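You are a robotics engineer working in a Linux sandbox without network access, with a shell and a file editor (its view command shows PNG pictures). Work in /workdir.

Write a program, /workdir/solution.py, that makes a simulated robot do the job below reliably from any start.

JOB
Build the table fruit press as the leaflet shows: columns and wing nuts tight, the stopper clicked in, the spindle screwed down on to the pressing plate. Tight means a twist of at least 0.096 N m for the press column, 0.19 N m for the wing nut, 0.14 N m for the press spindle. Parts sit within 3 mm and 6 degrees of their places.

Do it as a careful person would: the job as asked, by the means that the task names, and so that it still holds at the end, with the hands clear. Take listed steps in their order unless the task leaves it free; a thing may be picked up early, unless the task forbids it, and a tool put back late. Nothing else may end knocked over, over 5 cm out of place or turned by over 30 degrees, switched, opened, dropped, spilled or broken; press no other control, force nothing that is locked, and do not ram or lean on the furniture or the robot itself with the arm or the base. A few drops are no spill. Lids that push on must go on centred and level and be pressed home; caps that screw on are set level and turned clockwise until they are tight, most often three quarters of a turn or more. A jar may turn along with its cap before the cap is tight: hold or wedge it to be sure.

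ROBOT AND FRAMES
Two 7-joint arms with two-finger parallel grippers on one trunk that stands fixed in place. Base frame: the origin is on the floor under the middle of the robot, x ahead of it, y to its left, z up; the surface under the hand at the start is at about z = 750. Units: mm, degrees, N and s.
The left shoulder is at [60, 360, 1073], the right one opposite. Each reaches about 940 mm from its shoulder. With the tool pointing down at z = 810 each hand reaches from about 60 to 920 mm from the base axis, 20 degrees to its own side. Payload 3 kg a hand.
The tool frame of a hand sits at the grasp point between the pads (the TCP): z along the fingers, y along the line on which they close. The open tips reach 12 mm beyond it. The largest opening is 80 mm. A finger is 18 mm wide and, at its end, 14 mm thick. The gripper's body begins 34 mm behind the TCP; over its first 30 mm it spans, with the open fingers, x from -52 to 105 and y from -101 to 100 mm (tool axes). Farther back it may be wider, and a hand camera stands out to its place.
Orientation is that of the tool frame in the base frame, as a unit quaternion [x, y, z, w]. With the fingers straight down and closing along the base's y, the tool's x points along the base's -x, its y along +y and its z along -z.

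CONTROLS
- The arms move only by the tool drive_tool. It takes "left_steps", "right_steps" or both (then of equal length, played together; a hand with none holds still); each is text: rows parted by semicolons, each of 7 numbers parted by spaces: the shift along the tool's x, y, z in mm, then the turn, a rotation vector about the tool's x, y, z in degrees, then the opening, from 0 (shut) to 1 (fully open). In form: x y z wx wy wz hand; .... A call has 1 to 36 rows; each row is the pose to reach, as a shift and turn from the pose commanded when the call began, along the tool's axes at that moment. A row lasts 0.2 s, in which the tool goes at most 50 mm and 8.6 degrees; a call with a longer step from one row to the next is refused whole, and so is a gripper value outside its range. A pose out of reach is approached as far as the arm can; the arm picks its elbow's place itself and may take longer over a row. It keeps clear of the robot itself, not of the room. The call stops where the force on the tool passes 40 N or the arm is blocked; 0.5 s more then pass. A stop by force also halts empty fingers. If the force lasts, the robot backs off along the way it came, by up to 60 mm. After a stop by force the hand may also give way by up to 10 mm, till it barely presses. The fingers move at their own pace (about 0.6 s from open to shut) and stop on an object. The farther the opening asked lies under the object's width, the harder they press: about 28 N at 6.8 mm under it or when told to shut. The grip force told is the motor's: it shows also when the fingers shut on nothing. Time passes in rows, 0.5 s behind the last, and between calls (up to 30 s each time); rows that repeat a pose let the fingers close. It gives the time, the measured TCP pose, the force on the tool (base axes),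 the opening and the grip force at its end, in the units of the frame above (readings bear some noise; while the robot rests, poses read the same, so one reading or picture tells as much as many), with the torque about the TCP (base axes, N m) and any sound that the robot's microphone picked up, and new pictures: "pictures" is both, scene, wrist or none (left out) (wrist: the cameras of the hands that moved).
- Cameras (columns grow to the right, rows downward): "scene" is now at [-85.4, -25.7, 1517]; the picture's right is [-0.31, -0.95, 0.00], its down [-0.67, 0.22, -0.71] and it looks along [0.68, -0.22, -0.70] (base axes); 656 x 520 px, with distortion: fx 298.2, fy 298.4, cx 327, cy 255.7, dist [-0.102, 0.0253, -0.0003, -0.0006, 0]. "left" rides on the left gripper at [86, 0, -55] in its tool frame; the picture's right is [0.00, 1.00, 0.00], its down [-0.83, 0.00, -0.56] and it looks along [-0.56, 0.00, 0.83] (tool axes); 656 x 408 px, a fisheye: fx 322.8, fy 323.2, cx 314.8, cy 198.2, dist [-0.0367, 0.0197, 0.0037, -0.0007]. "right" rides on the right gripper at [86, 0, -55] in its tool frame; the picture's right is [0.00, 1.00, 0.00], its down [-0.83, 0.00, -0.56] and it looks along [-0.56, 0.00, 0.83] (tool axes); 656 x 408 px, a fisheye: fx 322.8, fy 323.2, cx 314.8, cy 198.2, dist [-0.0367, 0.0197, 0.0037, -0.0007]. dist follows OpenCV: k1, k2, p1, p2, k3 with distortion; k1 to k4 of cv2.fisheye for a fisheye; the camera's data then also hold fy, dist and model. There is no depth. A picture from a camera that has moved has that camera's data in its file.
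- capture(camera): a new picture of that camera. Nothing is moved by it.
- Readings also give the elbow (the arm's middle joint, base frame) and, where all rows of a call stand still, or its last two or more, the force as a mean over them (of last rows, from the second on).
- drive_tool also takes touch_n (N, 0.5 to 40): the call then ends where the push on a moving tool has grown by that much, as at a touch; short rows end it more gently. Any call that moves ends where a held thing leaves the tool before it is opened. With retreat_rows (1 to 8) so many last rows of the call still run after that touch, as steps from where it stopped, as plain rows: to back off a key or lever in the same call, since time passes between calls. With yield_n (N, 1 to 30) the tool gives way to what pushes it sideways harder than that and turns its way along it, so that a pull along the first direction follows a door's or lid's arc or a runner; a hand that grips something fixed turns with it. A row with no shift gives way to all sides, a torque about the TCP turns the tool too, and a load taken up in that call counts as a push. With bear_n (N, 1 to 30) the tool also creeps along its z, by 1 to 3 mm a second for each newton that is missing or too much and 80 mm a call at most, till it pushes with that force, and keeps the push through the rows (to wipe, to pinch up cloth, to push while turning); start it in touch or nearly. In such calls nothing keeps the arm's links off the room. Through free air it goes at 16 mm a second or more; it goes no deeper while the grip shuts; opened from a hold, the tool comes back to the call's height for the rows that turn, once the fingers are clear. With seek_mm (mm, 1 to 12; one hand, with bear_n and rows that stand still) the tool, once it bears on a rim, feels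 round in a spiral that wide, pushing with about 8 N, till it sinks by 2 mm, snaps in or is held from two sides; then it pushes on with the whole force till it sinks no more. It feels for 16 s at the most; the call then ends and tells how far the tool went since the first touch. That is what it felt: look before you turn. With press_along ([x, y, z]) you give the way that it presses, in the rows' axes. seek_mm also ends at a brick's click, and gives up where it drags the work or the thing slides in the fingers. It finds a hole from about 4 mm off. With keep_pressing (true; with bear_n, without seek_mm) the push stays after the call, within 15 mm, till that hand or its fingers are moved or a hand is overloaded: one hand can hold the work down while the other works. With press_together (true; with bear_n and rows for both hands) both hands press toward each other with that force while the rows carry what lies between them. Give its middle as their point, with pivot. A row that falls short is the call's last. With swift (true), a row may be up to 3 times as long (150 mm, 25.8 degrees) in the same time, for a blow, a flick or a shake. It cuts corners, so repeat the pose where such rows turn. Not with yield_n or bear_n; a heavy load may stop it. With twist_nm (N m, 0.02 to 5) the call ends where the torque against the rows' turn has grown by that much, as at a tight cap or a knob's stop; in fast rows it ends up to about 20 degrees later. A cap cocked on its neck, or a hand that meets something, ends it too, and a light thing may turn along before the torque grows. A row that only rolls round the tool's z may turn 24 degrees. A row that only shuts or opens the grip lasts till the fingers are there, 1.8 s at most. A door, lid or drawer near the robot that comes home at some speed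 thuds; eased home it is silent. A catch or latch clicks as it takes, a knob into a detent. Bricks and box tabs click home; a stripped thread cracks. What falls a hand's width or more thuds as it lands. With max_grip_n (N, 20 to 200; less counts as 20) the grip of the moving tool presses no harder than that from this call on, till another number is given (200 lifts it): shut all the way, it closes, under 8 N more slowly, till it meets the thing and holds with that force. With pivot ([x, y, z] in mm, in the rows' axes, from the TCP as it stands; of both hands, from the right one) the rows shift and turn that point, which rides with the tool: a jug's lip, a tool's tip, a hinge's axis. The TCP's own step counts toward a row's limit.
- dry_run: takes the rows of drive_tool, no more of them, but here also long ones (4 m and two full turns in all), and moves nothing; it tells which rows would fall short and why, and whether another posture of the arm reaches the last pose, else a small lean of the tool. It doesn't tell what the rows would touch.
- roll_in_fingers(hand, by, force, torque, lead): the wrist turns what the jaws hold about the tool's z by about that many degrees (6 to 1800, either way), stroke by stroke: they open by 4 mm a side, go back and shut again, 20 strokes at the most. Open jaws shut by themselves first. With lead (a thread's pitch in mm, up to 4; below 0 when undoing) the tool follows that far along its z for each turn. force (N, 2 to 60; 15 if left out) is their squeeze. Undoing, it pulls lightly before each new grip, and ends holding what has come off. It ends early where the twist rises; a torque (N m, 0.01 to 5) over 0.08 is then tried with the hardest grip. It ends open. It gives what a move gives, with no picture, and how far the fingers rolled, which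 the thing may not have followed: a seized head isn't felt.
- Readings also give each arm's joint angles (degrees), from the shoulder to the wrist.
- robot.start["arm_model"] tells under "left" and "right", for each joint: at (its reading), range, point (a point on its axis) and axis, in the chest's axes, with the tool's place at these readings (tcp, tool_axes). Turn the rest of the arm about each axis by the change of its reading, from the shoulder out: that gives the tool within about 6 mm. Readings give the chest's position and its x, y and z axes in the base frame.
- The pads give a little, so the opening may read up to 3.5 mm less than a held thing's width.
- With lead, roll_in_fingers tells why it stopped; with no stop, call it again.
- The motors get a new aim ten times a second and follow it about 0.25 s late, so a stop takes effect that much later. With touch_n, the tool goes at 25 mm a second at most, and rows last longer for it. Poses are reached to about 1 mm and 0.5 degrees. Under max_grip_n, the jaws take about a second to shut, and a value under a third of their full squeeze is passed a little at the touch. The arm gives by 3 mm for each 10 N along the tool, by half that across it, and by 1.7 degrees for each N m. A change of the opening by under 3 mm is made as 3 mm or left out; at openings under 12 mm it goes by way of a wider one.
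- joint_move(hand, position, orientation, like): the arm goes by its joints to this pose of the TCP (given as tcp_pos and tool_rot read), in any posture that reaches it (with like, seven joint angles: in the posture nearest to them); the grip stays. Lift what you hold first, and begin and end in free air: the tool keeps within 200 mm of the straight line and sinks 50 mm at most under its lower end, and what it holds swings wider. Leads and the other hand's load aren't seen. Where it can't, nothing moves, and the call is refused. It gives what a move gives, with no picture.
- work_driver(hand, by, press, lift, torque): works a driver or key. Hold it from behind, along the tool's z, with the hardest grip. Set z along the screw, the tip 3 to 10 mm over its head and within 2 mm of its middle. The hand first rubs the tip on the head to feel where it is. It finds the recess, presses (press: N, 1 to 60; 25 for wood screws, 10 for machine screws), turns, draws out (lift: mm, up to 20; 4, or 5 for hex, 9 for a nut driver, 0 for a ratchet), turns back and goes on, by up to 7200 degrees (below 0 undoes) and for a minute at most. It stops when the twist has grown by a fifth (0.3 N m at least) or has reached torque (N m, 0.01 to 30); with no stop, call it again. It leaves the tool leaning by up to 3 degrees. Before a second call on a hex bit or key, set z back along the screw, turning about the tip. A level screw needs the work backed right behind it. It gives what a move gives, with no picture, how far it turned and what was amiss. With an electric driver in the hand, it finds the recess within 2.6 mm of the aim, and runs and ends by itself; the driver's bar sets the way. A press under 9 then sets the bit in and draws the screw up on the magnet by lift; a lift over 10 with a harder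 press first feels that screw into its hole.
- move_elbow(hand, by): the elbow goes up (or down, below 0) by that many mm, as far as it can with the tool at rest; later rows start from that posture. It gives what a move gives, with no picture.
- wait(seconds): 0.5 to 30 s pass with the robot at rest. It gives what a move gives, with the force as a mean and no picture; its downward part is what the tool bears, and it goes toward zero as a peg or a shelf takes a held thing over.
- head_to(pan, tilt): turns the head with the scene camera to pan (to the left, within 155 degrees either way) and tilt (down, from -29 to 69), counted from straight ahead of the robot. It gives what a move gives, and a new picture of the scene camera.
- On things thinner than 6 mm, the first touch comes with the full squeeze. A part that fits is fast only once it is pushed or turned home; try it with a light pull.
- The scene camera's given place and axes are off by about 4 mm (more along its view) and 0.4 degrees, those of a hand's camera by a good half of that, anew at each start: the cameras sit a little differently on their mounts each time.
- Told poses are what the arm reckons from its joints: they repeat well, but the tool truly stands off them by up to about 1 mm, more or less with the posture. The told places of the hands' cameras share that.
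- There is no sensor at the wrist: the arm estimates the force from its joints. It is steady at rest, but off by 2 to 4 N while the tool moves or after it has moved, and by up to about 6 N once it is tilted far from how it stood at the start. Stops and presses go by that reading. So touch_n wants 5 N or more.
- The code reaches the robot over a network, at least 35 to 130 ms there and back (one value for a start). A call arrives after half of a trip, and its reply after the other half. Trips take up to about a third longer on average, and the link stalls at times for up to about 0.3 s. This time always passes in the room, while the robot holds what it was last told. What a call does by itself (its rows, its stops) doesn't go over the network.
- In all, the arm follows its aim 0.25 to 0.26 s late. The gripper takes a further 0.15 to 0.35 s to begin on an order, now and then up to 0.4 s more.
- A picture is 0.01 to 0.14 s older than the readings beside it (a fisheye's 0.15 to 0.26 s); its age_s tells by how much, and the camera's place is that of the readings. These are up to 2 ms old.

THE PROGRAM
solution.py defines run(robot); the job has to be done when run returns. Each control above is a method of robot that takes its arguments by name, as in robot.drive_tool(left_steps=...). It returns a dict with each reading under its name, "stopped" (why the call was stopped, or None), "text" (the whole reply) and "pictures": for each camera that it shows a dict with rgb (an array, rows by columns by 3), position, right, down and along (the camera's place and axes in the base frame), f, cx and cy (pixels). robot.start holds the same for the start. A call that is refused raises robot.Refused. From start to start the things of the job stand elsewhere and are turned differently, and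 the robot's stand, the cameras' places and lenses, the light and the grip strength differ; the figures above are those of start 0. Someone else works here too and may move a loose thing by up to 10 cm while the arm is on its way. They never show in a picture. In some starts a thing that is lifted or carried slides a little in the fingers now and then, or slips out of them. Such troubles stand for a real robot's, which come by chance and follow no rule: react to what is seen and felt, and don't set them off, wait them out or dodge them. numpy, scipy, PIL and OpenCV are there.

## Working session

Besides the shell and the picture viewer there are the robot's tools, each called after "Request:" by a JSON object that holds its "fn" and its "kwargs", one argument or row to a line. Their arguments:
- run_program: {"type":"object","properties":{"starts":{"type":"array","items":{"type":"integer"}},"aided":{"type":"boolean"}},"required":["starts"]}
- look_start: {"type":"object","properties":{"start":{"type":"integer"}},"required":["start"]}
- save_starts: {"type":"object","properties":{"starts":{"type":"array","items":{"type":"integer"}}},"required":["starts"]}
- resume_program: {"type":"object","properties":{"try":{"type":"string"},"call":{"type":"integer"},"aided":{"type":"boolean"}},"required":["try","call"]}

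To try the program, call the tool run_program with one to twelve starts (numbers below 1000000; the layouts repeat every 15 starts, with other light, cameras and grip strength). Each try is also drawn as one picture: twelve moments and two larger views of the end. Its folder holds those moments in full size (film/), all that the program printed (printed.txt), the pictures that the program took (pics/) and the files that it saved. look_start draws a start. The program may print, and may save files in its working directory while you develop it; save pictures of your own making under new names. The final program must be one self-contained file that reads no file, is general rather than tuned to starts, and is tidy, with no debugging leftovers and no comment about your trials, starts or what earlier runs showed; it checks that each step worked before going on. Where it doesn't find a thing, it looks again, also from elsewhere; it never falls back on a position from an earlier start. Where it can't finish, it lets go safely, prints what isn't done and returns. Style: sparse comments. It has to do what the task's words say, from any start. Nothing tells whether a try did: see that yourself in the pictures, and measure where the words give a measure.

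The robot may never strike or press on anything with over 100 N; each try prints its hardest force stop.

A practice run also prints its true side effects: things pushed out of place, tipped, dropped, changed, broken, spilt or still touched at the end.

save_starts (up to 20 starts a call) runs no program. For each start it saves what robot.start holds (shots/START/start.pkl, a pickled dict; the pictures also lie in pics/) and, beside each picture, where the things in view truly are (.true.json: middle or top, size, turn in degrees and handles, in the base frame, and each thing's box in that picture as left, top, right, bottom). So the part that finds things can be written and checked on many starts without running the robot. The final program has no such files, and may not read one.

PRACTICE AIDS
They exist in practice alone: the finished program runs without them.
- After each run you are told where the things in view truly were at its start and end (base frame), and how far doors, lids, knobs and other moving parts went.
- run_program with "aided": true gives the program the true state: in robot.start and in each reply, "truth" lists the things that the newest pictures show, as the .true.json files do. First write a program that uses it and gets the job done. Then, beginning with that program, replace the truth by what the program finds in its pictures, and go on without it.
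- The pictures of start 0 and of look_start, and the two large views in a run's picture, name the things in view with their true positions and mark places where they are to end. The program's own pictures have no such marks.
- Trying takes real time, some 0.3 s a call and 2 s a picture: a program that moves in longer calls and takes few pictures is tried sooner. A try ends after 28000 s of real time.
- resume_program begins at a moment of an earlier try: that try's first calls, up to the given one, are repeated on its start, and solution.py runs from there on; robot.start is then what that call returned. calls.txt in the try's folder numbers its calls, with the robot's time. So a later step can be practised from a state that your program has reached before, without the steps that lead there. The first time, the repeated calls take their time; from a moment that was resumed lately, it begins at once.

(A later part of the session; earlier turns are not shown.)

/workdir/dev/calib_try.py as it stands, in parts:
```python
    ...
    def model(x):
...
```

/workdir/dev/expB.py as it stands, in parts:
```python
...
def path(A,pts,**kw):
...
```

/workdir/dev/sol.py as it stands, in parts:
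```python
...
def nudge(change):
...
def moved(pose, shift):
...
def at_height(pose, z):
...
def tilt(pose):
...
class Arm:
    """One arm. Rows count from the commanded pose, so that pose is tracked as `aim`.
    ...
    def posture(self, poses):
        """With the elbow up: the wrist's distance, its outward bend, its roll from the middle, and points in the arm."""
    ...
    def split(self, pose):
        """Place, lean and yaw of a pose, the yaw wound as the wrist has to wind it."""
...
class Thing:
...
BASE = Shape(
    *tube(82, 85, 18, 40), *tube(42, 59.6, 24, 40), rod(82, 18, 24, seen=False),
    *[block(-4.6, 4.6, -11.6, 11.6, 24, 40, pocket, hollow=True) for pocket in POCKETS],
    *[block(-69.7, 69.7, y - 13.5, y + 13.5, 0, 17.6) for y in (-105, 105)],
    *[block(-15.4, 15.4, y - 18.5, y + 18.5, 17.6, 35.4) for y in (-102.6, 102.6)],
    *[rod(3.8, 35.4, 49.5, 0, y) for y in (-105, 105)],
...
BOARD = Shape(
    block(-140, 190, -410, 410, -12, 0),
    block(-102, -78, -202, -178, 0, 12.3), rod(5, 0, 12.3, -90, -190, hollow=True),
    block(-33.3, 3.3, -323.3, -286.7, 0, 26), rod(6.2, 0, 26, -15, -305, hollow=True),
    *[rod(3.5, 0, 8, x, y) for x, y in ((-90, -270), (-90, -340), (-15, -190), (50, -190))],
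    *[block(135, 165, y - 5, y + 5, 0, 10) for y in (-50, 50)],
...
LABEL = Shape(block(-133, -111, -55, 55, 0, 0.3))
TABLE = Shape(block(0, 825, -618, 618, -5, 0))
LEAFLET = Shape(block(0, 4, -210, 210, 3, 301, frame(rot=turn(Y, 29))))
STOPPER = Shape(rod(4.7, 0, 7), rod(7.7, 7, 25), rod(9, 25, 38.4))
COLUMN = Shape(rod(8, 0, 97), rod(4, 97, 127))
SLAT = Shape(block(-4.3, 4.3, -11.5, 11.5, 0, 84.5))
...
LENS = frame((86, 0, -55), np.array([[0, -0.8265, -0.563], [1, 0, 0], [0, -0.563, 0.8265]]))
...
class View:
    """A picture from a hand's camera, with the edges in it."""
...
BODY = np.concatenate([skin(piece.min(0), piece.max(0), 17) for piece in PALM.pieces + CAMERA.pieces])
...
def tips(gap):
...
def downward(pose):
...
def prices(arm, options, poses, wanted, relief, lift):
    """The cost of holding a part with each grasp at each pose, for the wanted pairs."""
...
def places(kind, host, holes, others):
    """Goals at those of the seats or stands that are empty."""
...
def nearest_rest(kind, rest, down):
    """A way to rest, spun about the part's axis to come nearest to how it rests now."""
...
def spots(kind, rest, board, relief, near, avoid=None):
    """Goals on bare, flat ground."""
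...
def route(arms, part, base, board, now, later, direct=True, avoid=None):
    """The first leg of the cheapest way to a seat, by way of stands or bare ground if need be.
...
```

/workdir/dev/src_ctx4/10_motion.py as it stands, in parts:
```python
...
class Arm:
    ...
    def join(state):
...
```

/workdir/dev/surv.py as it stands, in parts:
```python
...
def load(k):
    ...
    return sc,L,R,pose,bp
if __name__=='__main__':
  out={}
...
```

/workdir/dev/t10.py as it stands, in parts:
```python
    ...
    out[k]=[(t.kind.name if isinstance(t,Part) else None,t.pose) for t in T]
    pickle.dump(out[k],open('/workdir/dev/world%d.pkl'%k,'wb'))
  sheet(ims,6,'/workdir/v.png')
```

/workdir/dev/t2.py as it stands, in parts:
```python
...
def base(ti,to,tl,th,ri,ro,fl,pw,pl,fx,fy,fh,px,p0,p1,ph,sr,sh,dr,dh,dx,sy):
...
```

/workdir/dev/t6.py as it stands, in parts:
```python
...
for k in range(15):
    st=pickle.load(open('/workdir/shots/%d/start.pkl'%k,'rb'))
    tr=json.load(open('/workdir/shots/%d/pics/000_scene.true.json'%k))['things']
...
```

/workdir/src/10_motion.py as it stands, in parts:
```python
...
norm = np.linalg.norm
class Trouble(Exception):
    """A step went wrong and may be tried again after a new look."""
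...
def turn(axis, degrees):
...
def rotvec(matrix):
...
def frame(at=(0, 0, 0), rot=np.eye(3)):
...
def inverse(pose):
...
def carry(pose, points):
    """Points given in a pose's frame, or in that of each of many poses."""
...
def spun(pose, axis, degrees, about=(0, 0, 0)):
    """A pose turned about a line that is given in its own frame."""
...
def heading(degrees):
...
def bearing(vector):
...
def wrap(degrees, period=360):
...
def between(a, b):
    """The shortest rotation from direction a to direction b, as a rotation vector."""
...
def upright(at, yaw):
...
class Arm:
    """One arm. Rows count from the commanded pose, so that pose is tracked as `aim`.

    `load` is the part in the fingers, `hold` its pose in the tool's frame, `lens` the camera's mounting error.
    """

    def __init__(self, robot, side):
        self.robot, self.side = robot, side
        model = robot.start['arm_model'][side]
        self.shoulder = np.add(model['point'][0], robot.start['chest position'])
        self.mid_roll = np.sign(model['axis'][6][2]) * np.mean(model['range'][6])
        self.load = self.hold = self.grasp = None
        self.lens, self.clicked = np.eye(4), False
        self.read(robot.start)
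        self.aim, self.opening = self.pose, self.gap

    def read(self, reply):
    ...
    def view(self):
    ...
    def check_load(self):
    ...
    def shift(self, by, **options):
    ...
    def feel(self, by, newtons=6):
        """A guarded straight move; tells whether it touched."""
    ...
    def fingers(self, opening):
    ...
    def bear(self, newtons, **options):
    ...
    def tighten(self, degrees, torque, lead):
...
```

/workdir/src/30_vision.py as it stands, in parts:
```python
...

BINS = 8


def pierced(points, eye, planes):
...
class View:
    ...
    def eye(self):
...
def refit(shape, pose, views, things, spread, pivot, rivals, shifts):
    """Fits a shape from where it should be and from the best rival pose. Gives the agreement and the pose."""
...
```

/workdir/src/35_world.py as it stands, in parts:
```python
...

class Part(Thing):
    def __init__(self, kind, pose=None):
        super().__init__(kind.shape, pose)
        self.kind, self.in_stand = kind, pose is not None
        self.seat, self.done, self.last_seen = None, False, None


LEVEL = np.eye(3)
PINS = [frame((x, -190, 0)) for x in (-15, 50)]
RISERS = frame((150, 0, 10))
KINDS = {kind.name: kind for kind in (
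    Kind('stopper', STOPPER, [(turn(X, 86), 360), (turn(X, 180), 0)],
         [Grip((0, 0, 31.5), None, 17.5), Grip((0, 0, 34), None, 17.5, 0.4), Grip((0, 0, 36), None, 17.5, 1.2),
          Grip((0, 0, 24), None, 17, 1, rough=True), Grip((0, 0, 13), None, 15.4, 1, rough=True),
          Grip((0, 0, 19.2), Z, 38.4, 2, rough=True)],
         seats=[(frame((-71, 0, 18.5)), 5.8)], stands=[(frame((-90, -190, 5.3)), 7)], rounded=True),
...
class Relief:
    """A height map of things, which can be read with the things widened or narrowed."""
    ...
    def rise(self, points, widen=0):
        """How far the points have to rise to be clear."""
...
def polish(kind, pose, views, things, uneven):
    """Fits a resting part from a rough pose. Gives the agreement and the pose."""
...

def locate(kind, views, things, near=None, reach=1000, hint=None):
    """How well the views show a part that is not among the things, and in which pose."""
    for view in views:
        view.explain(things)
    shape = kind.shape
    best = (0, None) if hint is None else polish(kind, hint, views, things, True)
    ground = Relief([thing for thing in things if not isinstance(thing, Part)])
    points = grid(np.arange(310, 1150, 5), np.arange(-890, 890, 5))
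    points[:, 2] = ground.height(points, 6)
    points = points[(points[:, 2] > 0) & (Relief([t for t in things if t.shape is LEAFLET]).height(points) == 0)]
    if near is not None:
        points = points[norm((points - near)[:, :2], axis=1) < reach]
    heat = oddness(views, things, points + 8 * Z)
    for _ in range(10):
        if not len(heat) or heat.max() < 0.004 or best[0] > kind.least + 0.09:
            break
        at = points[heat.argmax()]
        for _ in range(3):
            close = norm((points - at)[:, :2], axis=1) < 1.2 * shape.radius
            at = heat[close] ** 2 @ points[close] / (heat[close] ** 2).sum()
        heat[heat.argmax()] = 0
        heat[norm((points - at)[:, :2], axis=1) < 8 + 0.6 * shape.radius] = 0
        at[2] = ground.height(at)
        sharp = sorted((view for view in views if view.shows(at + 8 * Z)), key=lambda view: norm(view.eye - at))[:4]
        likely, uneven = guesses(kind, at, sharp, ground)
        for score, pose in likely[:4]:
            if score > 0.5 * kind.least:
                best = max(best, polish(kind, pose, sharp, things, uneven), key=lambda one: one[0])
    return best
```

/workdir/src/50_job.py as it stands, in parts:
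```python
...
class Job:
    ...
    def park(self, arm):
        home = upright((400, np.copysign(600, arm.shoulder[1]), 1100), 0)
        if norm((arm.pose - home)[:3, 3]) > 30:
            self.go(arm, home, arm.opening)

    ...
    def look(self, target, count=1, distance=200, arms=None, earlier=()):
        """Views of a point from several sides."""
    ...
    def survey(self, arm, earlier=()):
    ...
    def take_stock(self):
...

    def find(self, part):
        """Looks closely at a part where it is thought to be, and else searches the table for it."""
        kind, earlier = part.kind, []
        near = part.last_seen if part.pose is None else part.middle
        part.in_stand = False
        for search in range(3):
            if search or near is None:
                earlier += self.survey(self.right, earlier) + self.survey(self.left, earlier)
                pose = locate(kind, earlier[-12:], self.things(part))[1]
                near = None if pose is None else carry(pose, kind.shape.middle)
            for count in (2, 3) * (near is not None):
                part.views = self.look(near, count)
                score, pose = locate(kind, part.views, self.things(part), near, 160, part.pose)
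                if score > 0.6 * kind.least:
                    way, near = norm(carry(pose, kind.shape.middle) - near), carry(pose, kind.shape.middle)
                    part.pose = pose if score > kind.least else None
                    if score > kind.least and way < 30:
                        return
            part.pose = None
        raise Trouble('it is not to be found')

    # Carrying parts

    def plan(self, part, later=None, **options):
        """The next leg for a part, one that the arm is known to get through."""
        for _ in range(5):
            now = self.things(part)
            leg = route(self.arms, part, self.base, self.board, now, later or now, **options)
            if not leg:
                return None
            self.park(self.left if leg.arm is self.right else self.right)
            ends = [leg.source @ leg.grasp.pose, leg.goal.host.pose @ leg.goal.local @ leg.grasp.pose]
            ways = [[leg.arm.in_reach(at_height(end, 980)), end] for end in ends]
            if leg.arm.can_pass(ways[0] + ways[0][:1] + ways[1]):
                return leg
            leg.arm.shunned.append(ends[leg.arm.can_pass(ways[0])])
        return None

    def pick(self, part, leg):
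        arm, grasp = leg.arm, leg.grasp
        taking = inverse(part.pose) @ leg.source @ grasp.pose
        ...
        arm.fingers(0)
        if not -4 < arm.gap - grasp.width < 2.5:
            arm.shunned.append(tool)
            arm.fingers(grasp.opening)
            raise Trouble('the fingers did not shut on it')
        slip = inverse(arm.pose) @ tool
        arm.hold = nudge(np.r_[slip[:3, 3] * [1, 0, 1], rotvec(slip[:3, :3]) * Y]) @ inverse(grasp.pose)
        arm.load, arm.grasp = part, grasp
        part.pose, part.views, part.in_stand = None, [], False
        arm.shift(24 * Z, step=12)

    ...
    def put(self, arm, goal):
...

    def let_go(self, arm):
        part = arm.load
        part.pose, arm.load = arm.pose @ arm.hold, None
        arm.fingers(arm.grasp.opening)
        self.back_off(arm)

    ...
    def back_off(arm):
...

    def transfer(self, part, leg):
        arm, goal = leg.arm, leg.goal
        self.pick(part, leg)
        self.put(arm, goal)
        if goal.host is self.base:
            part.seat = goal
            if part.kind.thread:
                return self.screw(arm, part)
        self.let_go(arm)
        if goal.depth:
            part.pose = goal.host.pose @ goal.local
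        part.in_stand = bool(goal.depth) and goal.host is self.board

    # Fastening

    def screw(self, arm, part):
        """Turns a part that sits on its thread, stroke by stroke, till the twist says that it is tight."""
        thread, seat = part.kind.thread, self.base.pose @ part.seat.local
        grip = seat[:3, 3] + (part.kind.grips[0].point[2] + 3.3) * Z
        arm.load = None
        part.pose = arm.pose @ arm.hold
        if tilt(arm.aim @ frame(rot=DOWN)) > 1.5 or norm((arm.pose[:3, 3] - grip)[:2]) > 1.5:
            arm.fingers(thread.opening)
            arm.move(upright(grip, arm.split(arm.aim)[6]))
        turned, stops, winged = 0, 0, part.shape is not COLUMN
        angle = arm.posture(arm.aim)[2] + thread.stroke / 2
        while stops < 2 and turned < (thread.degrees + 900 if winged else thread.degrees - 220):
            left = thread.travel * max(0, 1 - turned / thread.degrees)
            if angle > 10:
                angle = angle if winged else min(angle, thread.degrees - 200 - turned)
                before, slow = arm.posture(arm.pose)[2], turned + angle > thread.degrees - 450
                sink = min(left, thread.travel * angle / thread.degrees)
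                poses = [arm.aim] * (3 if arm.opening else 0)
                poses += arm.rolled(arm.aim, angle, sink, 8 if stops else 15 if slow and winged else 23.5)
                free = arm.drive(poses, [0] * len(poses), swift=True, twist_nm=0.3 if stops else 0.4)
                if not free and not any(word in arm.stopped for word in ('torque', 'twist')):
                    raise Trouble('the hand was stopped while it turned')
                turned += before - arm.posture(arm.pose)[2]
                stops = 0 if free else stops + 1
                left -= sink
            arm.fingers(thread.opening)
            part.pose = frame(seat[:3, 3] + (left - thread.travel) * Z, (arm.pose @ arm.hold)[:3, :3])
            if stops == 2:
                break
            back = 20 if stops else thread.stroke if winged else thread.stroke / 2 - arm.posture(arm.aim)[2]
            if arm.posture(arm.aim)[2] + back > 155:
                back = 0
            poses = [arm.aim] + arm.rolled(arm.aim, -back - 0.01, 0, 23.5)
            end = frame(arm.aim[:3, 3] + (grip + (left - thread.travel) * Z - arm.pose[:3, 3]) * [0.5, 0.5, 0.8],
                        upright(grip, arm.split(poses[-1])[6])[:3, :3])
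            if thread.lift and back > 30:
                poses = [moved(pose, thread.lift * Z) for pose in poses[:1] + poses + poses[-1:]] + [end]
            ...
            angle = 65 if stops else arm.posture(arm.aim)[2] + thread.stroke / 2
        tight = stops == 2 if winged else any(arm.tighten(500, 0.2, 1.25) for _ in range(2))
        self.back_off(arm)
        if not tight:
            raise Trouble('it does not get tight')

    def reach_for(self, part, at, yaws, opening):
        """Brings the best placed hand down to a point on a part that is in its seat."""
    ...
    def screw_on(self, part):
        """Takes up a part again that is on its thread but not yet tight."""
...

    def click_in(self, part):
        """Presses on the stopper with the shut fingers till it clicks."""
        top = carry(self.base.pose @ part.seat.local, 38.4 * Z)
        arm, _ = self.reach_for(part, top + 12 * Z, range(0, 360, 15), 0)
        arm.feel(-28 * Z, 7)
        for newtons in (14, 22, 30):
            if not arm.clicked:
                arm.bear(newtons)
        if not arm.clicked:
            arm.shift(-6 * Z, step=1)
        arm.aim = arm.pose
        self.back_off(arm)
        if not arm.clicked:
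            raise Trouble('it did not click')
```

View /workdir/v.png

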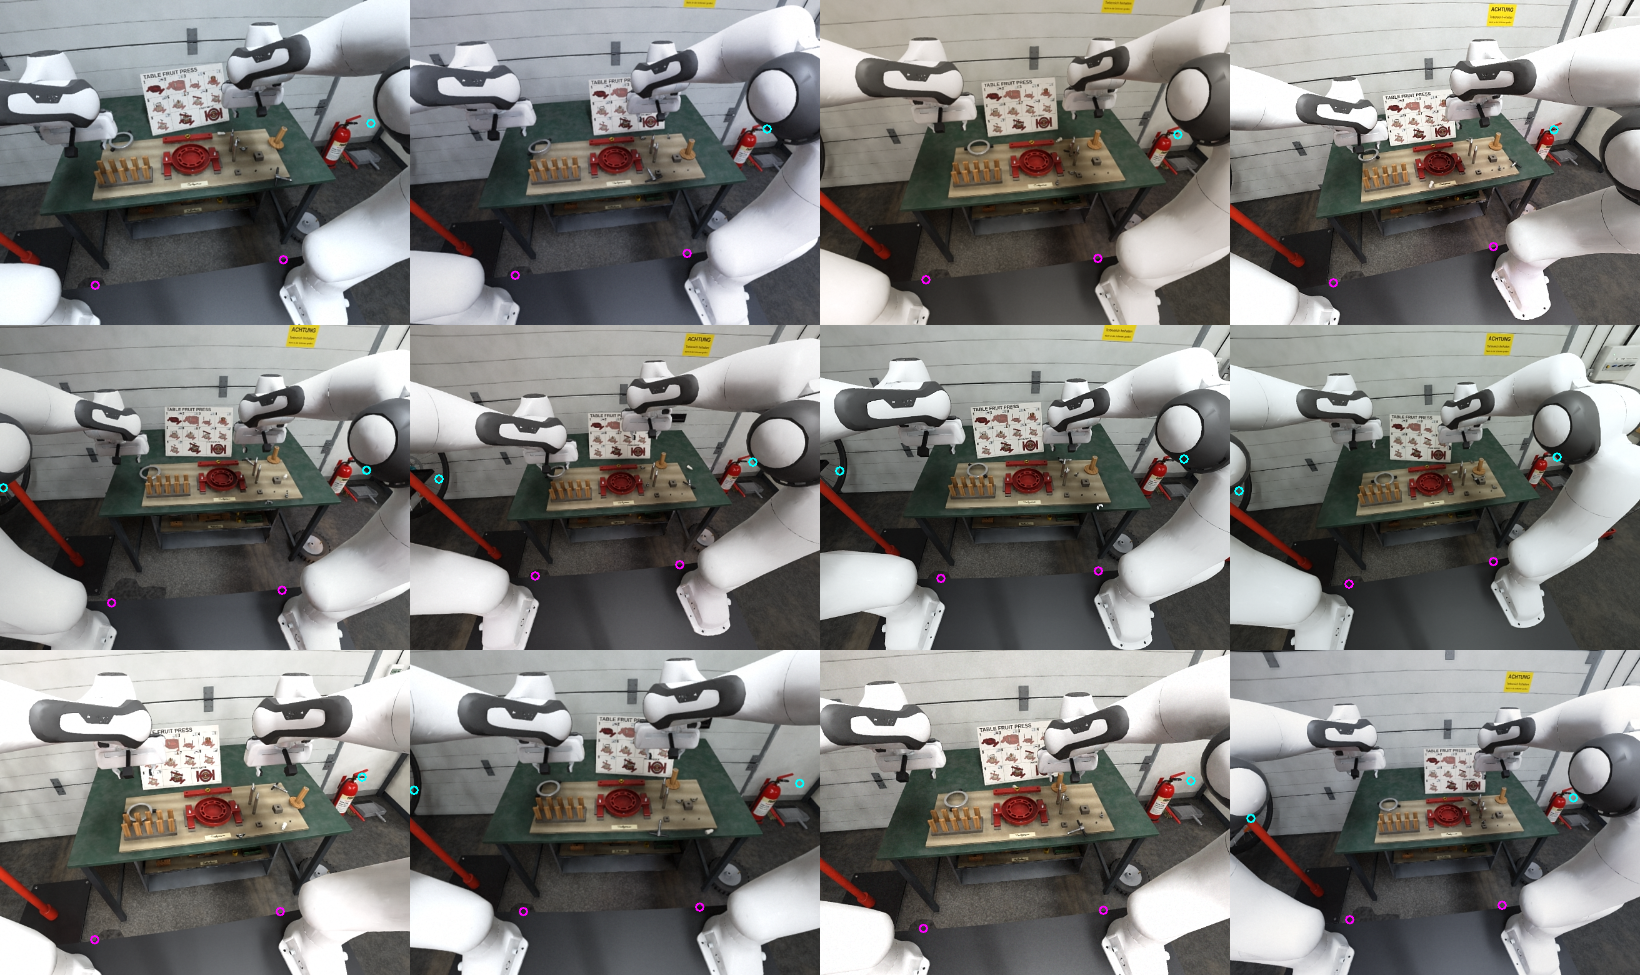

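```bash
cd /workdir; python3 - <<'E'
import re
def sub(f,a,b,n=1):
    s=open(f).read(); assert s.count(a)>=1,(f,a); open(f,'w').write(s.replace(a,b) if n==0 else s.replace(a,b,n))
m='src/10_motion.py'; w='src/35_world.py'; j='src/50_job.py'; v='src/30_vision.py'
sub(m,"self.lens, self.clicked = np.eye(4), False","self.lens, self.clicked, self.shunned = np.eye(4), False, []")
sub(m,"""`hold` its pose in the tool's frame, `lens` the camera's mounting error.
""","""`hold` its pose in the tool's frame, `lens` the camera's mounting error.
    `shunned` are tool poses that went wrong.
""")
sub(v,"BINS = 8\n","BINS = 8\nLENS_SPREAD = (4, 4, 4, 0.5, 0.5, 0.5)\n")
sub(w,"""class Part(Thing):
    def __init__(self, kind, pose=None):
        super().__init__(kind.shape, pose)
        self.kind, self.in_stand = kind, pose is not None
        self.seat, self.done, self.last_seen = None, False, None
""","""class Part(Thing):
    \"\"\"A part; its pose is None while it is held or lost. `hints` are poses in which it may have been left.\"\"\"

    def __init__(self, kind, pose=None):
        super().__init__(kind.shape, pose)
        self.kind, self.in_stand = kind, pose is not None
        self.seat, self.fast, self.done = None, False, False
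        self.last_seen, self.hints, self.views = None, [], []
""")
sub(w,"def locate(kind, views, things, near=None, reach=1000, hint=None):","def locate(kind, views, things, near=None, reach=1000, hints=()):")
sub(w,"""    best = (0, None) if hint is None else polish(kind, hint, views, things, True)
""","""    best = max([(0, None)] + [polish(kind, hint, views, things, True) for hint in hints], key=lambda one: one[0])
""")
s=open(j).read()
i=s.index("    def find(self, part):"); k=s.index("    # Carrying parts")
s=s[:i]+'''    def find(self, part):
        """Looks closely at a part where it is thought to be, and else searches the table for it."""
        kind, earlier = part.kind, []
        near = part.last_seen if part.pose is None else part.middle
        part.in_stand = False
        for search in range(3):
            if search or near is None:
                earlier += self.survey(self.right, earlier) + self.survey(self.left, earlier)
                pose = locate(kind, earlier[-12:], self.things(part))[1]
                near = None if pose is None else carry(pose, kind.shape.middle)
            for count in (2, 3) * (near is not None):
                part.views = self.look(near, count)
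                hints = part.hints + [part.pose] * (part.pose is not None)
                score, pose = locate(kind, part.views, self.things(part), near, 160, hints)
                if score > 0.6 * kind.least:
                    way, near = norm(carry(pose, kind.shape.middle) - near), carry(pose, kind.shape.middle)
                    part.pose, part.last_seen = pose if score > kind.least else None, near
                    if score > kind.least and way < 30:
                        part.hints, part.seat = [], self.seat_under(part)
                        return
            part.pose = None
        raise Trouble('it is not to be found')

    def seat_under(self, part):
        """The free seat in which a part stands, if any."""
        goals = places(part.kind, self.base, part.kind.seats, self.things(part))
        return next((goal for goal in goals if norm((self.base.pose @ goal.local - part.pose)[:2, 3]) < 3
                     and abs(rotvec((inverse(self.base.pose @ goal.local) @ part.pose)[:3, :3])[2]) < 9
                     and self.sits(part, goal, False)), None)

    def sits(self, part, goal, home):
        """Whether a part's pose is that of its seat: right home, or else on the way there."""
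        seat, kind = self.base.pose @ goal.local, part.kind
        travel = kind.thread.travel if kind.thread else 0
        height, lean = (part.pose - seat)[2, 3] + travel, norm(between(part.pose[:3, 2], seat[:3, 2]))
        turned = 0 if kind.rounded or kind.thread else wrap(bearing(part.pose[:3, 0]) - bearing(seat[:3, 0]), 180)
        slack = 0 if home else travel + 1 + 3 * (kind.shape is STOPPER)
        return (-3.5 < height < 2.2 + slack and lean < (4.5 if home or not slack > 1 else 12) and abs(turned) < 5
                and norm((part.pose - seat)[:2, 3]) < (2.5 if home else 4))

    def inspect(self, part, views):
        """Sets the pose of a part that was put in its seat to what the views show; tells whether they show it."""
        seat, kind = self.base.pose @ part.seat.local, part.kind
        pose = frame((*seat[:2, 3], part.pose[2, 3]), turn(Z, bearing(part.pose[:3, 0])))
        rivals = [pose] + [spun(pose, heading(a), lean) for lean in (5, 10, 18) for a in range(0, 360, 45)]
        if not kind.rounded:
            rivals += [spun(pose, Z, a) for a in (range(-90, 90, 5) if kind.thread else range(-20, 21, 4))]
        rises = np.outer(np.arange(-6, part.seat.depth + 8, 1.5), Z)
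        score, part.pose = refit(part.shape, pose, views, self.things(part), (0.5, 0.5, 2, 1.5, 1.5, 3),
                                 frame(pose[:3, 3]), rivals, rises)
        if score < 0.5 * kind.least:
            part.pose = pose
        return score >= 0.5 * kind.least

'''+s[k:]
s=s.replace("""    def transfer(self, part, leg):
        arm, goal = leg.arm, leg.goal
        self.pick(part, leg)
        self.put(arm, goal)
        if goal.host is self.base:
            part.seat = goal
            if part.kind.thread:
                return self.screw(arm, part)
        self.let_go(arm)
        if goal.depth:
            part.pose = goal.host.pose @ goal.local
        part.in_stand = bool(goal.depth) and goal.host is self.board
""","""    def transfer(self, part, leg):
        arm, goal = leg.arm, leg.goal
        self.pick(part, leg)
        part.hints.append(goal.host.pose @ goal.local)
        self.put(arm, goal)
        part.hints = []
        if goal.host is self.base:
            part.seat = goal
            if part.kind.thread:
                return self.screw(arm, part)
        self.let_go(arm, goal)
""")
s=s.replace("""    def let_go(self, arm):
        part = arm.load
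        part.pose, arm.load = arm.pose @ arm.hold, None
        arm.fingers(arm.grasp.opening)
""","""    def let_go(self, arm, goal=None):
        part = arm.load
        part.pose = goal.host.pose @ goal.local if goal and goal.depth else arm.pose @ arm.hold
        part.in_stand = bool(goal and goal.depth and goal.host is self.board)
        arm.load = None
        arm.fingers(arm.grasp.opening)
""")
s=s.replace("""        part.pose, part.views, part.in_stand = None, [], False
""","""        part.pose, part.hints, part.views, part.in_stand, part.fast = None, [pose], [], False, False
""")
s=s.replace("def screw(self, arm, part):","def screw(self, arm, part, turned=0):")
s=s.replace("turned, stops, winged = 0, 0, part.shape is not COLUMN","stops, winged = 0, part.shape is not COLUMN")
s=s.replace("(left - thread.travel) * Z, (arm.pose @ arm.hold)[:3, :3])","(left - thread.travel) * Z, turn(Z, bearing((arm.pose @ arm.hold)[:3, 0])))")
s=s.replace("""        tight = stops == 2 if winged else any(arm.tighten(500, 0.2, 1.25) for _ in range(2))
        self.back_off(arm)
        if not tight:
            raise""","""        part.fast = stops == 2 if winged else any(arm.tighten(500, 0.2, 1.25) for _ in range(2))
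        self.back_off(arm)
        if not part.fast:
            raise""")
s=s.replace("home = upright((400, np.copysign(600, arm.shoulder[1]), 1100), 0)","home = upright((380, np.copysign(540, arm.shoulder[1]), 1100), 0)")
i=s.index("    def click_in(self, part):")
s=s[:i]+'''    def click_in(self, part):
        """Presses on the stopper with the shut fingers, harder and harder, till it clicks."""
        top = carry(self.base.pose @ part.seat.local, 38.4 * Z)
        arm, _ = self.reach_for(part, top + 12 * Z, range(0, 360, 15), 0)
        arm.feel(-28 * Z, 7)
        for newtons in (14, 22, 30):
            if not arm.clicked:
                arm.bear(newtons)
        if not arm.clicked:
            arm.shift(-6 * Z, step=1)
        part.fast, arm.aim = True, arm.pose
        self.back_off(arm)
        arm.fingers(60)
        if not arm.clicked:
            print('The stopper was pressed as hard as the arm can, but no click was heard.')

    # Seeing it through

    def advance(self, part):
        """Does the next thing that a part needs."""
        if not part.seat and not part.in_stand:
            self.find(part)
        if not part.seat:
            for arm in self.arms:
                arm.clicked = False
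            leg = self.plan(part)
            self.transfer(part, leg) if leg else self.clear_round(part)
        while part.seat and not part.done:
            part.fast |= part.shape is STOPPER and any(arm.clicked for arm in self.arms)
            ready = part.fast or not (part.kind.thread or part.shape is STOPPER)
            if self.confirm(part, ready):
                part.done = ready
                if not ready:
                    self.screw_on(part) if part.kind.thread else self.click_in(part)
                continue
            part.fast = False
            if not self.sits(part, part.seat, False) or not part.kind.thread:
                part.seat = None
            raise Trouble('it does not sit right')

    def confirm(self, part, home):
        """Whether a part sits in its seat, as seen from where the hand is or, in doubt, from two more sides."""
        arm = min(self.arms, key=lambda one: norm(one.pose[:3, 3] - part.middle))
        views, pose = [arm.view()], part.pose
        if self.inspect(part, views) and self.sits(part, part.seat, home):
            return True
        part.pose = pose
        views += self.look(part.middle, 2, 170, earlier=views)
        return self.inspect(part, views) and self.sits(part, part.seat, home)

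    def clear_round(self, part):
        """Moves away a loose part that keeps the hands from this one."""
        loose = [other for other in self.parts if other is not part and other.pose is not None and not other.seat]
        for other in sorted(loose, key=lambda one: norm(one.middle - part.middle) - one.shape.radius)[:4]:
            rest = self.things(part, other)
            if route(self.arms, part, self.base, self.board, rest, rest):
                return self.set_aside(other, avoid=part.middle)
        raise Trouble('no hand gets at it')

    def set_aside(self, part, **options):
        if not part.in_stand:
            self.find(part)
        leg = self.plan(part, direct=False, **options)
        if not leg:
            raise Trouble('the %s can not be moved' % part.kind.name)
        self.transfer(part, leg)

    def make_room(self):
        """Lays parts down elsewhere that no hand would get at once the press has grown."""
        built = []
        for part in self.parts:
            if part.pose is not None and part.shape not in (COLUMN, SLAT):
                later = self.fixed + built + [one for one in self.parts[len(built) + 1:] if one.pose is not None]
                for _ in range(3):
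                    leg = route(self.arms, part, self.base, self.board, later, later)
                    if not built or leg and leg.cost < 25:
                        break
                    self.attempt(self.set_aside, part, later=later)
                    if part.pose is None:
                        break
            seats = places(part.kind, self.base, part.kind.seats, built)
            built.append(Thing(part.shape, self.base.pose @ seats[0].local))

    def attempt(self, step, part, **options):
        """Tries a step; after trouble the hands are left empty and clear."""
        try:
            step(part, **options)
        except (Trouble, self.robot.Refused) as trouble:
            print('%s: %s' % (part.kind.name, trouble))
            part.in_stand = False
            for arm in self.arms:
                self.free_hand(arm)

    def free_hand(self, arm):
        part = arm.load
        try:
            if part:
                arm.check_load()
                self.lay_down(arm)
        except Dropped:
            part.last_seen, arm.load = carry(arm.pose @ arm.hold, part.shape.middle), None
            part.last_seen[2] = min(part.last_seen[2], Relief(self.things()).height(part.last_seen, 5) + 15)
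        except (Trouble, self.robot.Refused):
            arm.feel(-max(1, -Relief(self.fixed).rise(carry(arm.pose @ arm.hold, part.shape.points)) + 3) * Z)
            self.let_go(arm)
        if arm.pose[2, 3] < 1050:
            arm.aim = arm.pose
            arm.fingers(min(80, arm.gap + 14) if arm.opening == 0 else arm.opening)
            self.back_off(arm)

    def lay_down(self, arm):
        """Puts what a hand holds where it can be taken up again."""
        kind, things = arm.load.kind, self.things()
        relief, down = Relief(things), downward(arm.load.hints[0])
        goals = places(kind, self.board, kind.stands, things)
        for rest, _ in kind.rests:
            rest = nearest_rest(kind, rest, down)
            goals += [goal._replace(cost=goal.cost + 3) for goal in spots(kind, rest, self.board, relief, arm.pose[:3, 3])]
        poses = np.array([goal.host.pose @ goal.local for goal in goals])
        costs = prices(arm, [arm.grasp], poses, True, relief, 30)[0] + [goal.cost for goal in goals]
        if not np.isfinite(costs.min()):
            raise Trouble('there is no room for it')
        goal = goals[costs.argmin()]
        self.put(arm, goal)
        self.let_go(arm, goal)

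    def mount(self, part):
        for _ in range(12):
            self.attempt(self.advance, part)
            if part.done:
                return
        raise Trouble('the %s could not be mounted' % part.kind.name)

    def review(self):
        """A last look at the whole press."""
        views = self.look(carry(self.base.pose, 110 * Z), 4, 230)
        for part in self.parts:
            seen = self.inspect(part, views)
            part.done = not seen or self.sits(part, part.seat, False)


def run(robot):
    job = Job(robot)
    try:
        job.take_stock()
        job.make_room()
        for part in job.parts:
            job.mount(part)
        job.review()
    except (Trouble, robot.Refused) as trouble:
        print('Stopped:', trouble)
    for arm in job.arms:
        try:
            job.park(arm)
        except (Trouble, robot.Refused) as trouble:
            print('Not parked:', trouble)
    undone = [part.kind.name for part in job.parts if not part.done] if job.parts else list(KINDS)
    print('Not done: ' + ', '.join(undone) if undone else 'The press is built.')
'''
open(j,'w').write(s)
E
sh build.sh; python3 -c "import sys; sys.path.insert(0,'dev'); import sol"; python3 -c "
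import pickle
s=pickle.load(open('shots/0/start.pkl','rb')); print({k:(v if k not in('pictures','text') else '..') for k,v in s.items()}); print({k:v for k,v in s['pictures']['left'].items() if k!='rgb'})"
```

```text
{'stopped': None, 'text': '..', 'time': 0.0, 'left_tcp_pos': [579.3, 162.6, 1099.9], 'left_tool_rot': [0.0, 1.0, 0.0, 0.0], 'left_ft_force': [0.0, 0.0, 0.0], 'left_ft_torque': [0.0, 0.0, 0.0], 'left_finger_gap': 79.9, 'left_gripper_force': 0.1, 'left_joint angles': [15.2, 0.2, 5.6, 113.9, 0.0, 65.9, 20.8], 'left_elbow': [138.1, 330.0, 1389.0], 'right_tcp_pos': [537.2, -344.1, 1044.3], 'right_tool_rot': [-0.001, 1.0, 0.0, 0.001], 'right_ft_force': [0.0, 0.0, 0.0], 'right_ft_torque': [0.0, 0.0, 0.0], 'right_finger_gap': 79.9, 'right_gripper_force': 0.1, 'right_joint angles': [1.8, -10.2, 0.1, 134.4, 0.0, 55.7, 1.8], 'right_elbow': [85.0, -358.8, 1398.9], 'chest position': [0.0, 0.1, 1073.0], 'chest axes': [[1.0, 0.0004, 0.0], [-0.0004, 1.0, 0.0], [0.0, 0.0, 1.0]], 'head pan, tilt': [-18.1, 44.4], 'pictures': '..', 'arm_model': {'left': {'at': [15.2, 0.19, 5.64, 113.93, -0.02, 65.87, 20.85], 'range': [[-164.0, 164.0], [-99.0, 99.0], [-164.0, 164.0], [6.0, 174.0], [-164.0, 164.0], [-33.0, 179.0], [-209.0, 119.0]], 'point': [[60.0, 360.0, 0.0], [60.0, 360.0, 0.0], [61.0, 359.7, 316.0], [138.1, 330.4, 315.7], [497.2, 193.6, 234.1], [497.2, 193.6, 234.1], [579.4, 162.3, 127.1]], 'axis': [[0.0, 0.0, -1.0], [0.2622, 0.965, 0.0], [-0.0033, 0.0009, -1.0], [0.3559, 0.9345, -0.0003], [-0.8529, 0.3249, 0.4086], [0.356, 0.9345, -0.0001], [-0.0001, 0.0001, 1.0]], 'slides': [False, False, False, False, False, False, False], 'tcp': [579.4, 162.2, 27.1], 'tool_axes': [[-1.0, 0.0001, -0.0001], [0.0001, 1.0, -0.0001], [0.0001, -0.0001, -1.0]]}, 'right': {'at': [1.76, -10.25, 0.13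, 134.43, 0.01, 55.73, 1.81], 'range': [[-164.0, 164.0], [-99.0, 99.0], [-164.0, 164.0], [6.0, 174.0], [-164.0, 164.0], [-33.0, 179.0], [-209.0, 119.0]], 'point': [[60.0, -360.0, 0.0], [60.0, -360.0, 0.0], [3.8, -361.7, 311.0], [84.9, -359.1, 325.6], [448.8, -347.2, 178.1], [448.8, -347.2, 178.1], [536.9, -344.3, 71.3]], 'axis': [[0.0, 0.0, 1.0], [-0.0306, 0.9995, 0.0], [-0.1778, -0.0055, 0.984], [-0.0328, 0.9995, -0.0004], [0.8268, 0.0269, -0.5618], [-0.0327, 0.9995, -0.0002], [0.0015, -0.0002, -1.0]], 'slides': [False, False, False, False, False, False, False], 'tcp': [537.0, -344.3, -28.7], 'tool_axes': [[-1.0, -0.0012, -0.0015], [-0.0012, 1.0, -0.0002], [0.0015, -0.0002, -1.0]]}}}
{'position': array([ 493.8,  162.3, 1154.4]), 'right': array([-7.e-04,  1.e+00, -7.e-04]), 'down': array([0.8265, 0.001 , 0.5629]), 'along': array([ 5.629e-01, -1.000e-04, -8.265e-01]), 'f': 322.8, 'cx': 314.8, 'cy': 198.2, 'fy': 323.2, 'dist': array([-0.0367,  0.0197,  0.0037, -0.0007]), 'model': 'fisheye', 'age_s': 0.242}
```

```bash
cd /workdir; cat > dev/mock.py <<'E'
"""Kinematic stand-in for the robot with perfect sight: checks logic, row limits and collisions."""
from dl import *
import pickle, traceback, random
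class Refused(Exception): pass
def depth(points,thing):
    p=carry(inverse(thing.pose),points); s=thing.shape
    p=p[((p>s.points.min(0)-1)&(p<s.points.max(0)+1)).all(1)]
    if not len(p): return -9
    return -((s.planes[...,:3]@p.T+s.planes[...,3:]).max(1)).min()
class Mock:
    Refused=Refused
    def __init__(s,k,world=None,verbose=True,drops=0):
        s.start=pickle.load(open('/workdir/shots/%d/start.pkl'%k,'rb')); s.t=0; s.n=0; s.v=verbose; s.pics=0; s.drops=drops
        w=world or pickle.load(open('/workdir/dev/world%d.pkl'%k,'rb'))
        s.T=[Thing(sh,p) for sh,(n,p) in zip((BASE,BOARD,LABEL,TABLE,LEAFLET),w)]+[Part(KINDS[n],p) for n,p in w[5:]]
        for p in s.T[5:]: p.turned=0
        s.A={d:dict(pose=frame(s.start[d+'_tcp_pos'],Rotation.from_quat(s.start[d+'_tool_rot']).as_matrix()),gap=79.9,held=None) for d in('left','right')}
        s.model={d:Arm(s,d) for d in s.A}; s.hits={}
    def reply(s,stopped=None,**kw):
        r=dict(stopped=stopped,text='',time=s.t,**kw); s.n+=1
        for d,a in s.A.items():
            r[d+'_tcp_pos']=a['pose'][:3,3]; r[d+'_tool_rot']=Rotation.from_matrix(a['pose'][:3,:3]).as_quat(); r[d+'_finger_gap']=a['gap']; r[d+'_joint angles']=[0]*7
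            r[d+'_ft_force']=r[d+'_ft_torque']=[0,0,0]
        return r
    def capture(s,camera):
        p=dict(s.start['pictures'][camera]); c=s.A[camera]['pose']@LENS; s.pics+=1
        p.update(position=c[:3,3],right=c[:3,0],down=c[:3,1],along=c[:3,2]); return dict(pictures={camera:p})
    def dry_run(s,**kw): return dict(text='every row is in reach')
    def roll_in_fingers(s,hand,**kw):
        s.t+=14; p=min(s.T[5:],key=lambda p:norm(p.middle-s.A[hand]['pose'][:3,3])); p.pose=at_height(p.pose,s.T[0].pose[2,3]+35.5)
        return s.reply('the twist at the wrist rose')
    def hole(s,p,pose):
        for host,hs in ((s.T[0],p.kind.seats),(s.T[1],p.kind.stands)):
            for l,d in hs:
                g=host.pose@l
                if norm((g-pose)[:2,3])<2 and tilt(pose)<8 and (pose-g)[2,3]<d+1: return g,host
        return None,None
    def drive_tool(s,swift=False,touch_n=None,bear_n=None,twist_nm=None,**kw):
        d='left' if 'left_steps' in kw else 'right'; a=s.A[d]; rows=[np.array(r.split(),float) for r in kw[d+'_steps'].split(';')]
        assert 1<=len(rows)<=36
        s.t+=.6; p0=a['pose']; prev=np.zeros(7); stop=None; heard=None
        for r in rows:
            dr=rotvec(turn(prev[3:6],1).T@turn(r[3:6],1)); lim=25.8 if swift else 24 if norm(dr[:2])<1e-3 else 8.6
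            if norm(r[:3]-prev[:3])>(150 if swift else 50) or norm(dr)>lim: raise Refused('row too long %s %s'%(r-prev,dr))
            prev=r
        if bear_n: s.t+=2; return s.reply(heard='snap' if bear_n>20 else None)
        for r in rows:
            s.t+=.2; goal=p0@nudge(r[:6]); start=a['pose']; rel=inverse(start)@goal; ch=np.r_[rel[:3,3],rotvec(rel[:3,:3])]
            o=r[6]*80; h=a['held']
            if h and o>a['gap']+1:
                g,host=s.hole(h,h.pose)
                if g is None:
                    rest=max((nearest_rest(h.kind,rs,downward(h.pose)) for rs,_ in h.kind.rests),key=lambda m:-m[2]@downward(h.pose))
                    rot=turn(between(h.pose[:3,:3]@-rest[2],-Z),1)@h.pose[:3,:3]; h.pose=frame(h.middle-rot@h.shape.middle,rot)
                    h.pose=moved(h.pose,Relief(s.T[:5]).rise(carry(h.pose,h.shape.points))*Z)
                elif not h.kind.thread or host is s.T[1]: h.pose=at_height(h.pose,g[2,3])
                a['held']=h=None
            if o==0 and not h and a['gap']>1:
                line=carry(start,np.outer(np.arange(-40,40,.5),Y)[:,None]+np.array([[x,0,z] for x in(-7,0,7) for z in(-4,3,9)]))
                line=line[abs(np.arange(-40,40,.5))<a['gap']/2]
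                for p in s.T[5:]:
                    if norm(p.middle-start[:3,3])<p.shape.radius+20:
                        ins=[i for i,l in enumerate(line) if depth(l,p)>0]
                        if ins: a['held']=h=p; a['hold']=inverse(start)@p.pose; a['gap']=(ins[-1]-ins[0]+1)*.5-.5
            if not h: a['gap']=o
            n=int(max(1,norm(ch[:3])/(.3 if touch_n else 12),norm(ch[3:])/6))
            for i in range(1,n+1):
                pose=start@nudge(ch*i/n)
                g,host=s.hole(h,h.pose) if h else (None,None)
                if h and h.kind.thread and host is s.T[0] and twist_nm:
                    th=h.kind.thread
                    if h.turned>th.degrees: stop='the torque grew'; break
                    h.turned+=ch[5]/n; h.pose=at_height(pose@a['hold'],g[2,3]-th.travel*h.turned/th.degrees)
                elif h:
                    new=pose@a['hold']
                    if touch_n and (new[2,3]<g[2,3] if g is not None else max(depth(carry(new,h.shape.points),t) for t in (s.T[1],s.T[3]))>.3): stop='touch on the row'; break
                    h.pose=new
                elif touch_n and max(depth(carry(pose,tips(a['gap'])),t) for t in s.T)>.3: stop='touch on the row'; break
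                a['pose']=pose
                if touch_n and i<n: continue
                far,bend,roll,_=s.model[d].posture(pose)
                if far>722 or bend>47 or abs(roll)>164: s.hit('reach',(int(far),int(bend),int(roll)),1)
                pts=carry(pose,np.r_[tips(a['gap']),BODY])
                for t in s.T:
                    if t is h or norm(t.middle-pose[:3,3])>t.shape.radius+220: continue
                    nm=t.kind.name if isinstance(t,Part) else 'fixed%d'%s.T.index(t)
                    s.hit('hand',nm,depth(pts,t))
                    if h and g is None: s.hit(h.kind.name,nm,depth(carry(h.pose,h.shape.points),t)-.5)
            if stop: break
            if h and swift and not twist_nm and s.drops and random.random()<s.drops:
                rot=turn(Z,random.uniform(0,360))@random.choice(h.kind.rests)[0]; h.pose=frame(h.middle-rot@h.shape.middle,rot)
                h.pose=moved(h.pose,Relief([t for t in s.T if t is not h]).rise(carry(h.pose,h.shape.points))*Z); a['held']=None; a['gap']=0
                print('   (dropped at',h.middle,')'); stop='the held thing left the tool'; break
        return s.reply(stop)
    def hit(s,a,b,dp):
        if dp>.4 and s.hits.get((a,b),-9)<s.n-3: s.hits[a,b]=s.n; print('   HIT',a,b,'%.1f'%dp,'call',s.n)
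def patch(m):
    def true(shape,pose):
        return min((t for t in m.T if t.shape is shape),key=lambda t:norm(t.middle-carry(pose,shape.middle))).pose.copy()
    def locate_(kind,views,things,near=None,reach=1000,hints=()):
        c=[t for t in m.T[5:] if t.kind is kind and all(norm(t.middle-o.middle)>9 for o in things if o.shape is t.shape) and (near is None or norm(t.middle-near)<reach)]
        return (.5,min(c,key=lambda t:0 if near is None else norm(t.middle-near)).pose.copy()) if c else (0,None)
    sol.fit=lambda shape,pose,*a,**k:true(shape,pose); sol.refit=lambda shape,pose,*a,**k:(.5,true(shape,pose))
    sol.slide=lambda shape,poses,*a:true(shape,poses[0]); sol.agreement=lambda *a:.5; sol.find_fingers=lambda v:0
    sol.locate=locate_; sol.View.explain=lambda *a:0
_plan=Job.plan
def plan(s,part,**kw):
    t=time.time(); leg=_plan(s,part,**kw); m=s.robot
    if leg and m.v:
        a,b=[leg.arm.split(p@leg.grasp.pose) for p in (leg.source,leg.goal.host.pose@leg.goal.local)]
        print('%4d %-7s %s c%.1f %s %s lean%2.0f yaw%4.0f -> %s%s lean%2.0f yaw%4.0f grip%s o%d %.1fs'%(m.t,part.kind.name,leg.arm.side[0],leg.cost,'R' if leg.grasp.rough else ' ',a[:3].astype(int),norm(a[3:6]),a[6],'seat' if leg.goal.host is s.base else 'stand' if leg.goal.depth else 'spot',b[:3].astype(int),norm(b[3:6]),b[6],leg.grasp.pose[:3,3].round(),leg.grasp.opening-leg.grasp.width,time.time()-t))
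    elif not leg: print('NO LEG',part.kind.name,part.middle)
    return leg
Job.plan=plan
if __name__=='__main__':
    for k in map(int,sys.argv[1:]):
        m=Mock(k); patch(m); t=time.time(); print('== layout',k); sol.run(m); print('sim',int(m.t),'calls',m.n,'pics',m.pics,'cpu',int(time.time()-t))
E
timeout 560 python3 dev/mock.py 1
```

```text
== layout 1
  47 stopper r c8.7   [ 803 -217  777] lean11 yaw  86 -> spot[ 788 -387  777] lean11 yaw -90 grip[ 0.  7. 33.] o12 8.7s
  66 stopper r c4.6   [ 788 -388  777] lean26 yaw  90 -> seat[554 -56 813] lean60 yaw 150 grip[-0.  7. 33.] o12 0.2s
  95 column  r c0.0   [ 615 -249  858] lean 0 yaw  30 -> seat[ 630 -164  898] lean 0 yaw  30 grip[ 0.  0. 97.] o12 0.1s
   HIT reach (517, -43, 168) 1.0 call 55
   HIT reach (517, -43, 176) 1.0 call 55
   HIT reach (516, -42, 176) 1.0 call 56
   HIT reach (516, -42, 168) 1.0 call 57
 150 column  r c0.0   [ 680 -249  858] lean 0 yaw 105 -> seat[630  45 898] lean 0 yaw  30 grip[ 0.  0. 97.] o12 0.1s
 215 slat    l c0.0   [608 312 846] lean 0 yaw -90 -> seat[680 -59 866] lean 0 yaw -90 grip[ 0.  0. 81.] o11 0.3s
 232 slat    l c0.0   [552 312 846] lean 0 yaw -90 -> seat[580 -59 866] lean 0 yaw -90 grip[ 0.  0. 81.] o11 0.2s
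 250 slat    l c0.0   [608 266 846] lean 0 yaw -90 -> seat[590 -89 866] lean 0 yaw -54 grip[ 0.  0. 81.] o11 0.2s
 269 slat    l c0.0   [552 266 846] lean 0 yaw -90 -> seat[671 -89 866] lean 0 yaw-126 grip[ 0.  0. 81.] o11 0.1s
 289 slat    l c0.0   [608 220 846] lean 0 yaw -90 -> seat[590 -30 866] lean 0 yaw  54 grip[ 0.  0. 81.] o11 0.1s
 312 slat    r c0.0   [552 220 846] lean 0 yaw  90 -> seat[671 -30 866] lean 0 yaw 126 grip[ 0.  0. 81.] o11 0.2s
 336 slat    l c0.7   [608 174 846] lean 7 yaw -90 -> seat[614 -12 866] lean 7 yaw  18 grip[ 0.  0. 81.] o11 0.3s
 359 slat    r c0.7   [552 174 846] lean 7 yaw  90 -> seat[ 614 -107  866] lean 7 yaw 162 grip[ 0.  0. 81.] o11 0.2s
 383 slat    l c0.7   [608 128 846] lean 7 yaw -90 -> seat[646 -12 866] lean 8 yaw-198 grip[ 0.  0. 81.] o11 0.2s
 406 slat    r c0.7   [552 128 846] lean 7 yaw  90 -> seat[ 646 -107  866] lean 8 yaw  18 grip[ 0.  0. 81.] o11 0.2s
 435 hoop    l c0.0   [755 299 776] lean 2 yaw -30 -> seat[700 -59 870] lean 0 yaw-180 grip[70.  0. 16.] o12 0.3s
   HIT hoop fixed1 1.4 call 220
 461 plate   r c0.1   [ 700 -500  842] lean 7 yaw -90 -> seat[630 -60 872] lean 7 yaw  60 grip[-0.  0. 87.] o11 0.4s
   HIT plate fixed3 0.9 call 233
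 481 bar     r c3.0   [ 780 -131  787] lean 0 yaw  90 -> seat[ 630 -131  910] lean 0 yaw  90 grip[  0. -72.  16.] o12 0.3s
 502 nut     r c3.3 R [ 677 -310  776] lean 0 yaw  88 -> spot[ 648 -269  777] lean 0 yaw -30 grip[ 0.  0. 16.] o12 10.7s
   HIT nut fixed1 0.8 call 257
 522 nut     r c0.0   [ 648 -269  775] lean 0 yaw -30 -> seat[ 630 -164  933] lean 0 yaw  15 grip[ 0.  0. 14.] o12 0.2s
 620 nut     r c3.2 R [ 743 -300  775] lean 0 yaw 175 -> spot[ 753 -304  777] lean 0 yaw 150 grip[-0.  0. 16.] o12 12.3s
   HIT nut fixed1 1.1 call 321
 637 nut     r c0.0   [ 753 -304  775] lean 0 yaw 150 -> seat[630  45 933] lean 0 yaw  15 grip[ 0.  0. 14.] o12 0.2s
 742 spindle r c13.6 R [ 483 -429  776] lean 2 yaw  76 -> spot[ 681 -414  783] lean15 yaw -85 grip[ 5. -7. 46.] o12 3.0s
   HIT spindle fixed3 1.9 call 388
 761 spindle r c7.3 R [ 683 -415  778] lean33 yaw  90 -> stand[ 611 -357  808] lean52 yaw 120 grip[-0. -8. 46.] o12 0.3s
 777 spindle r c0.0   [ 615 -364  837] lean 0 yaw  30 -> seat[630 -59 972] lean 0 yaw  30 grip[ 0.  0. 75.] o12 0.1s
The press is built.
sim 862 calls 447 pics 118 cpu 94
```

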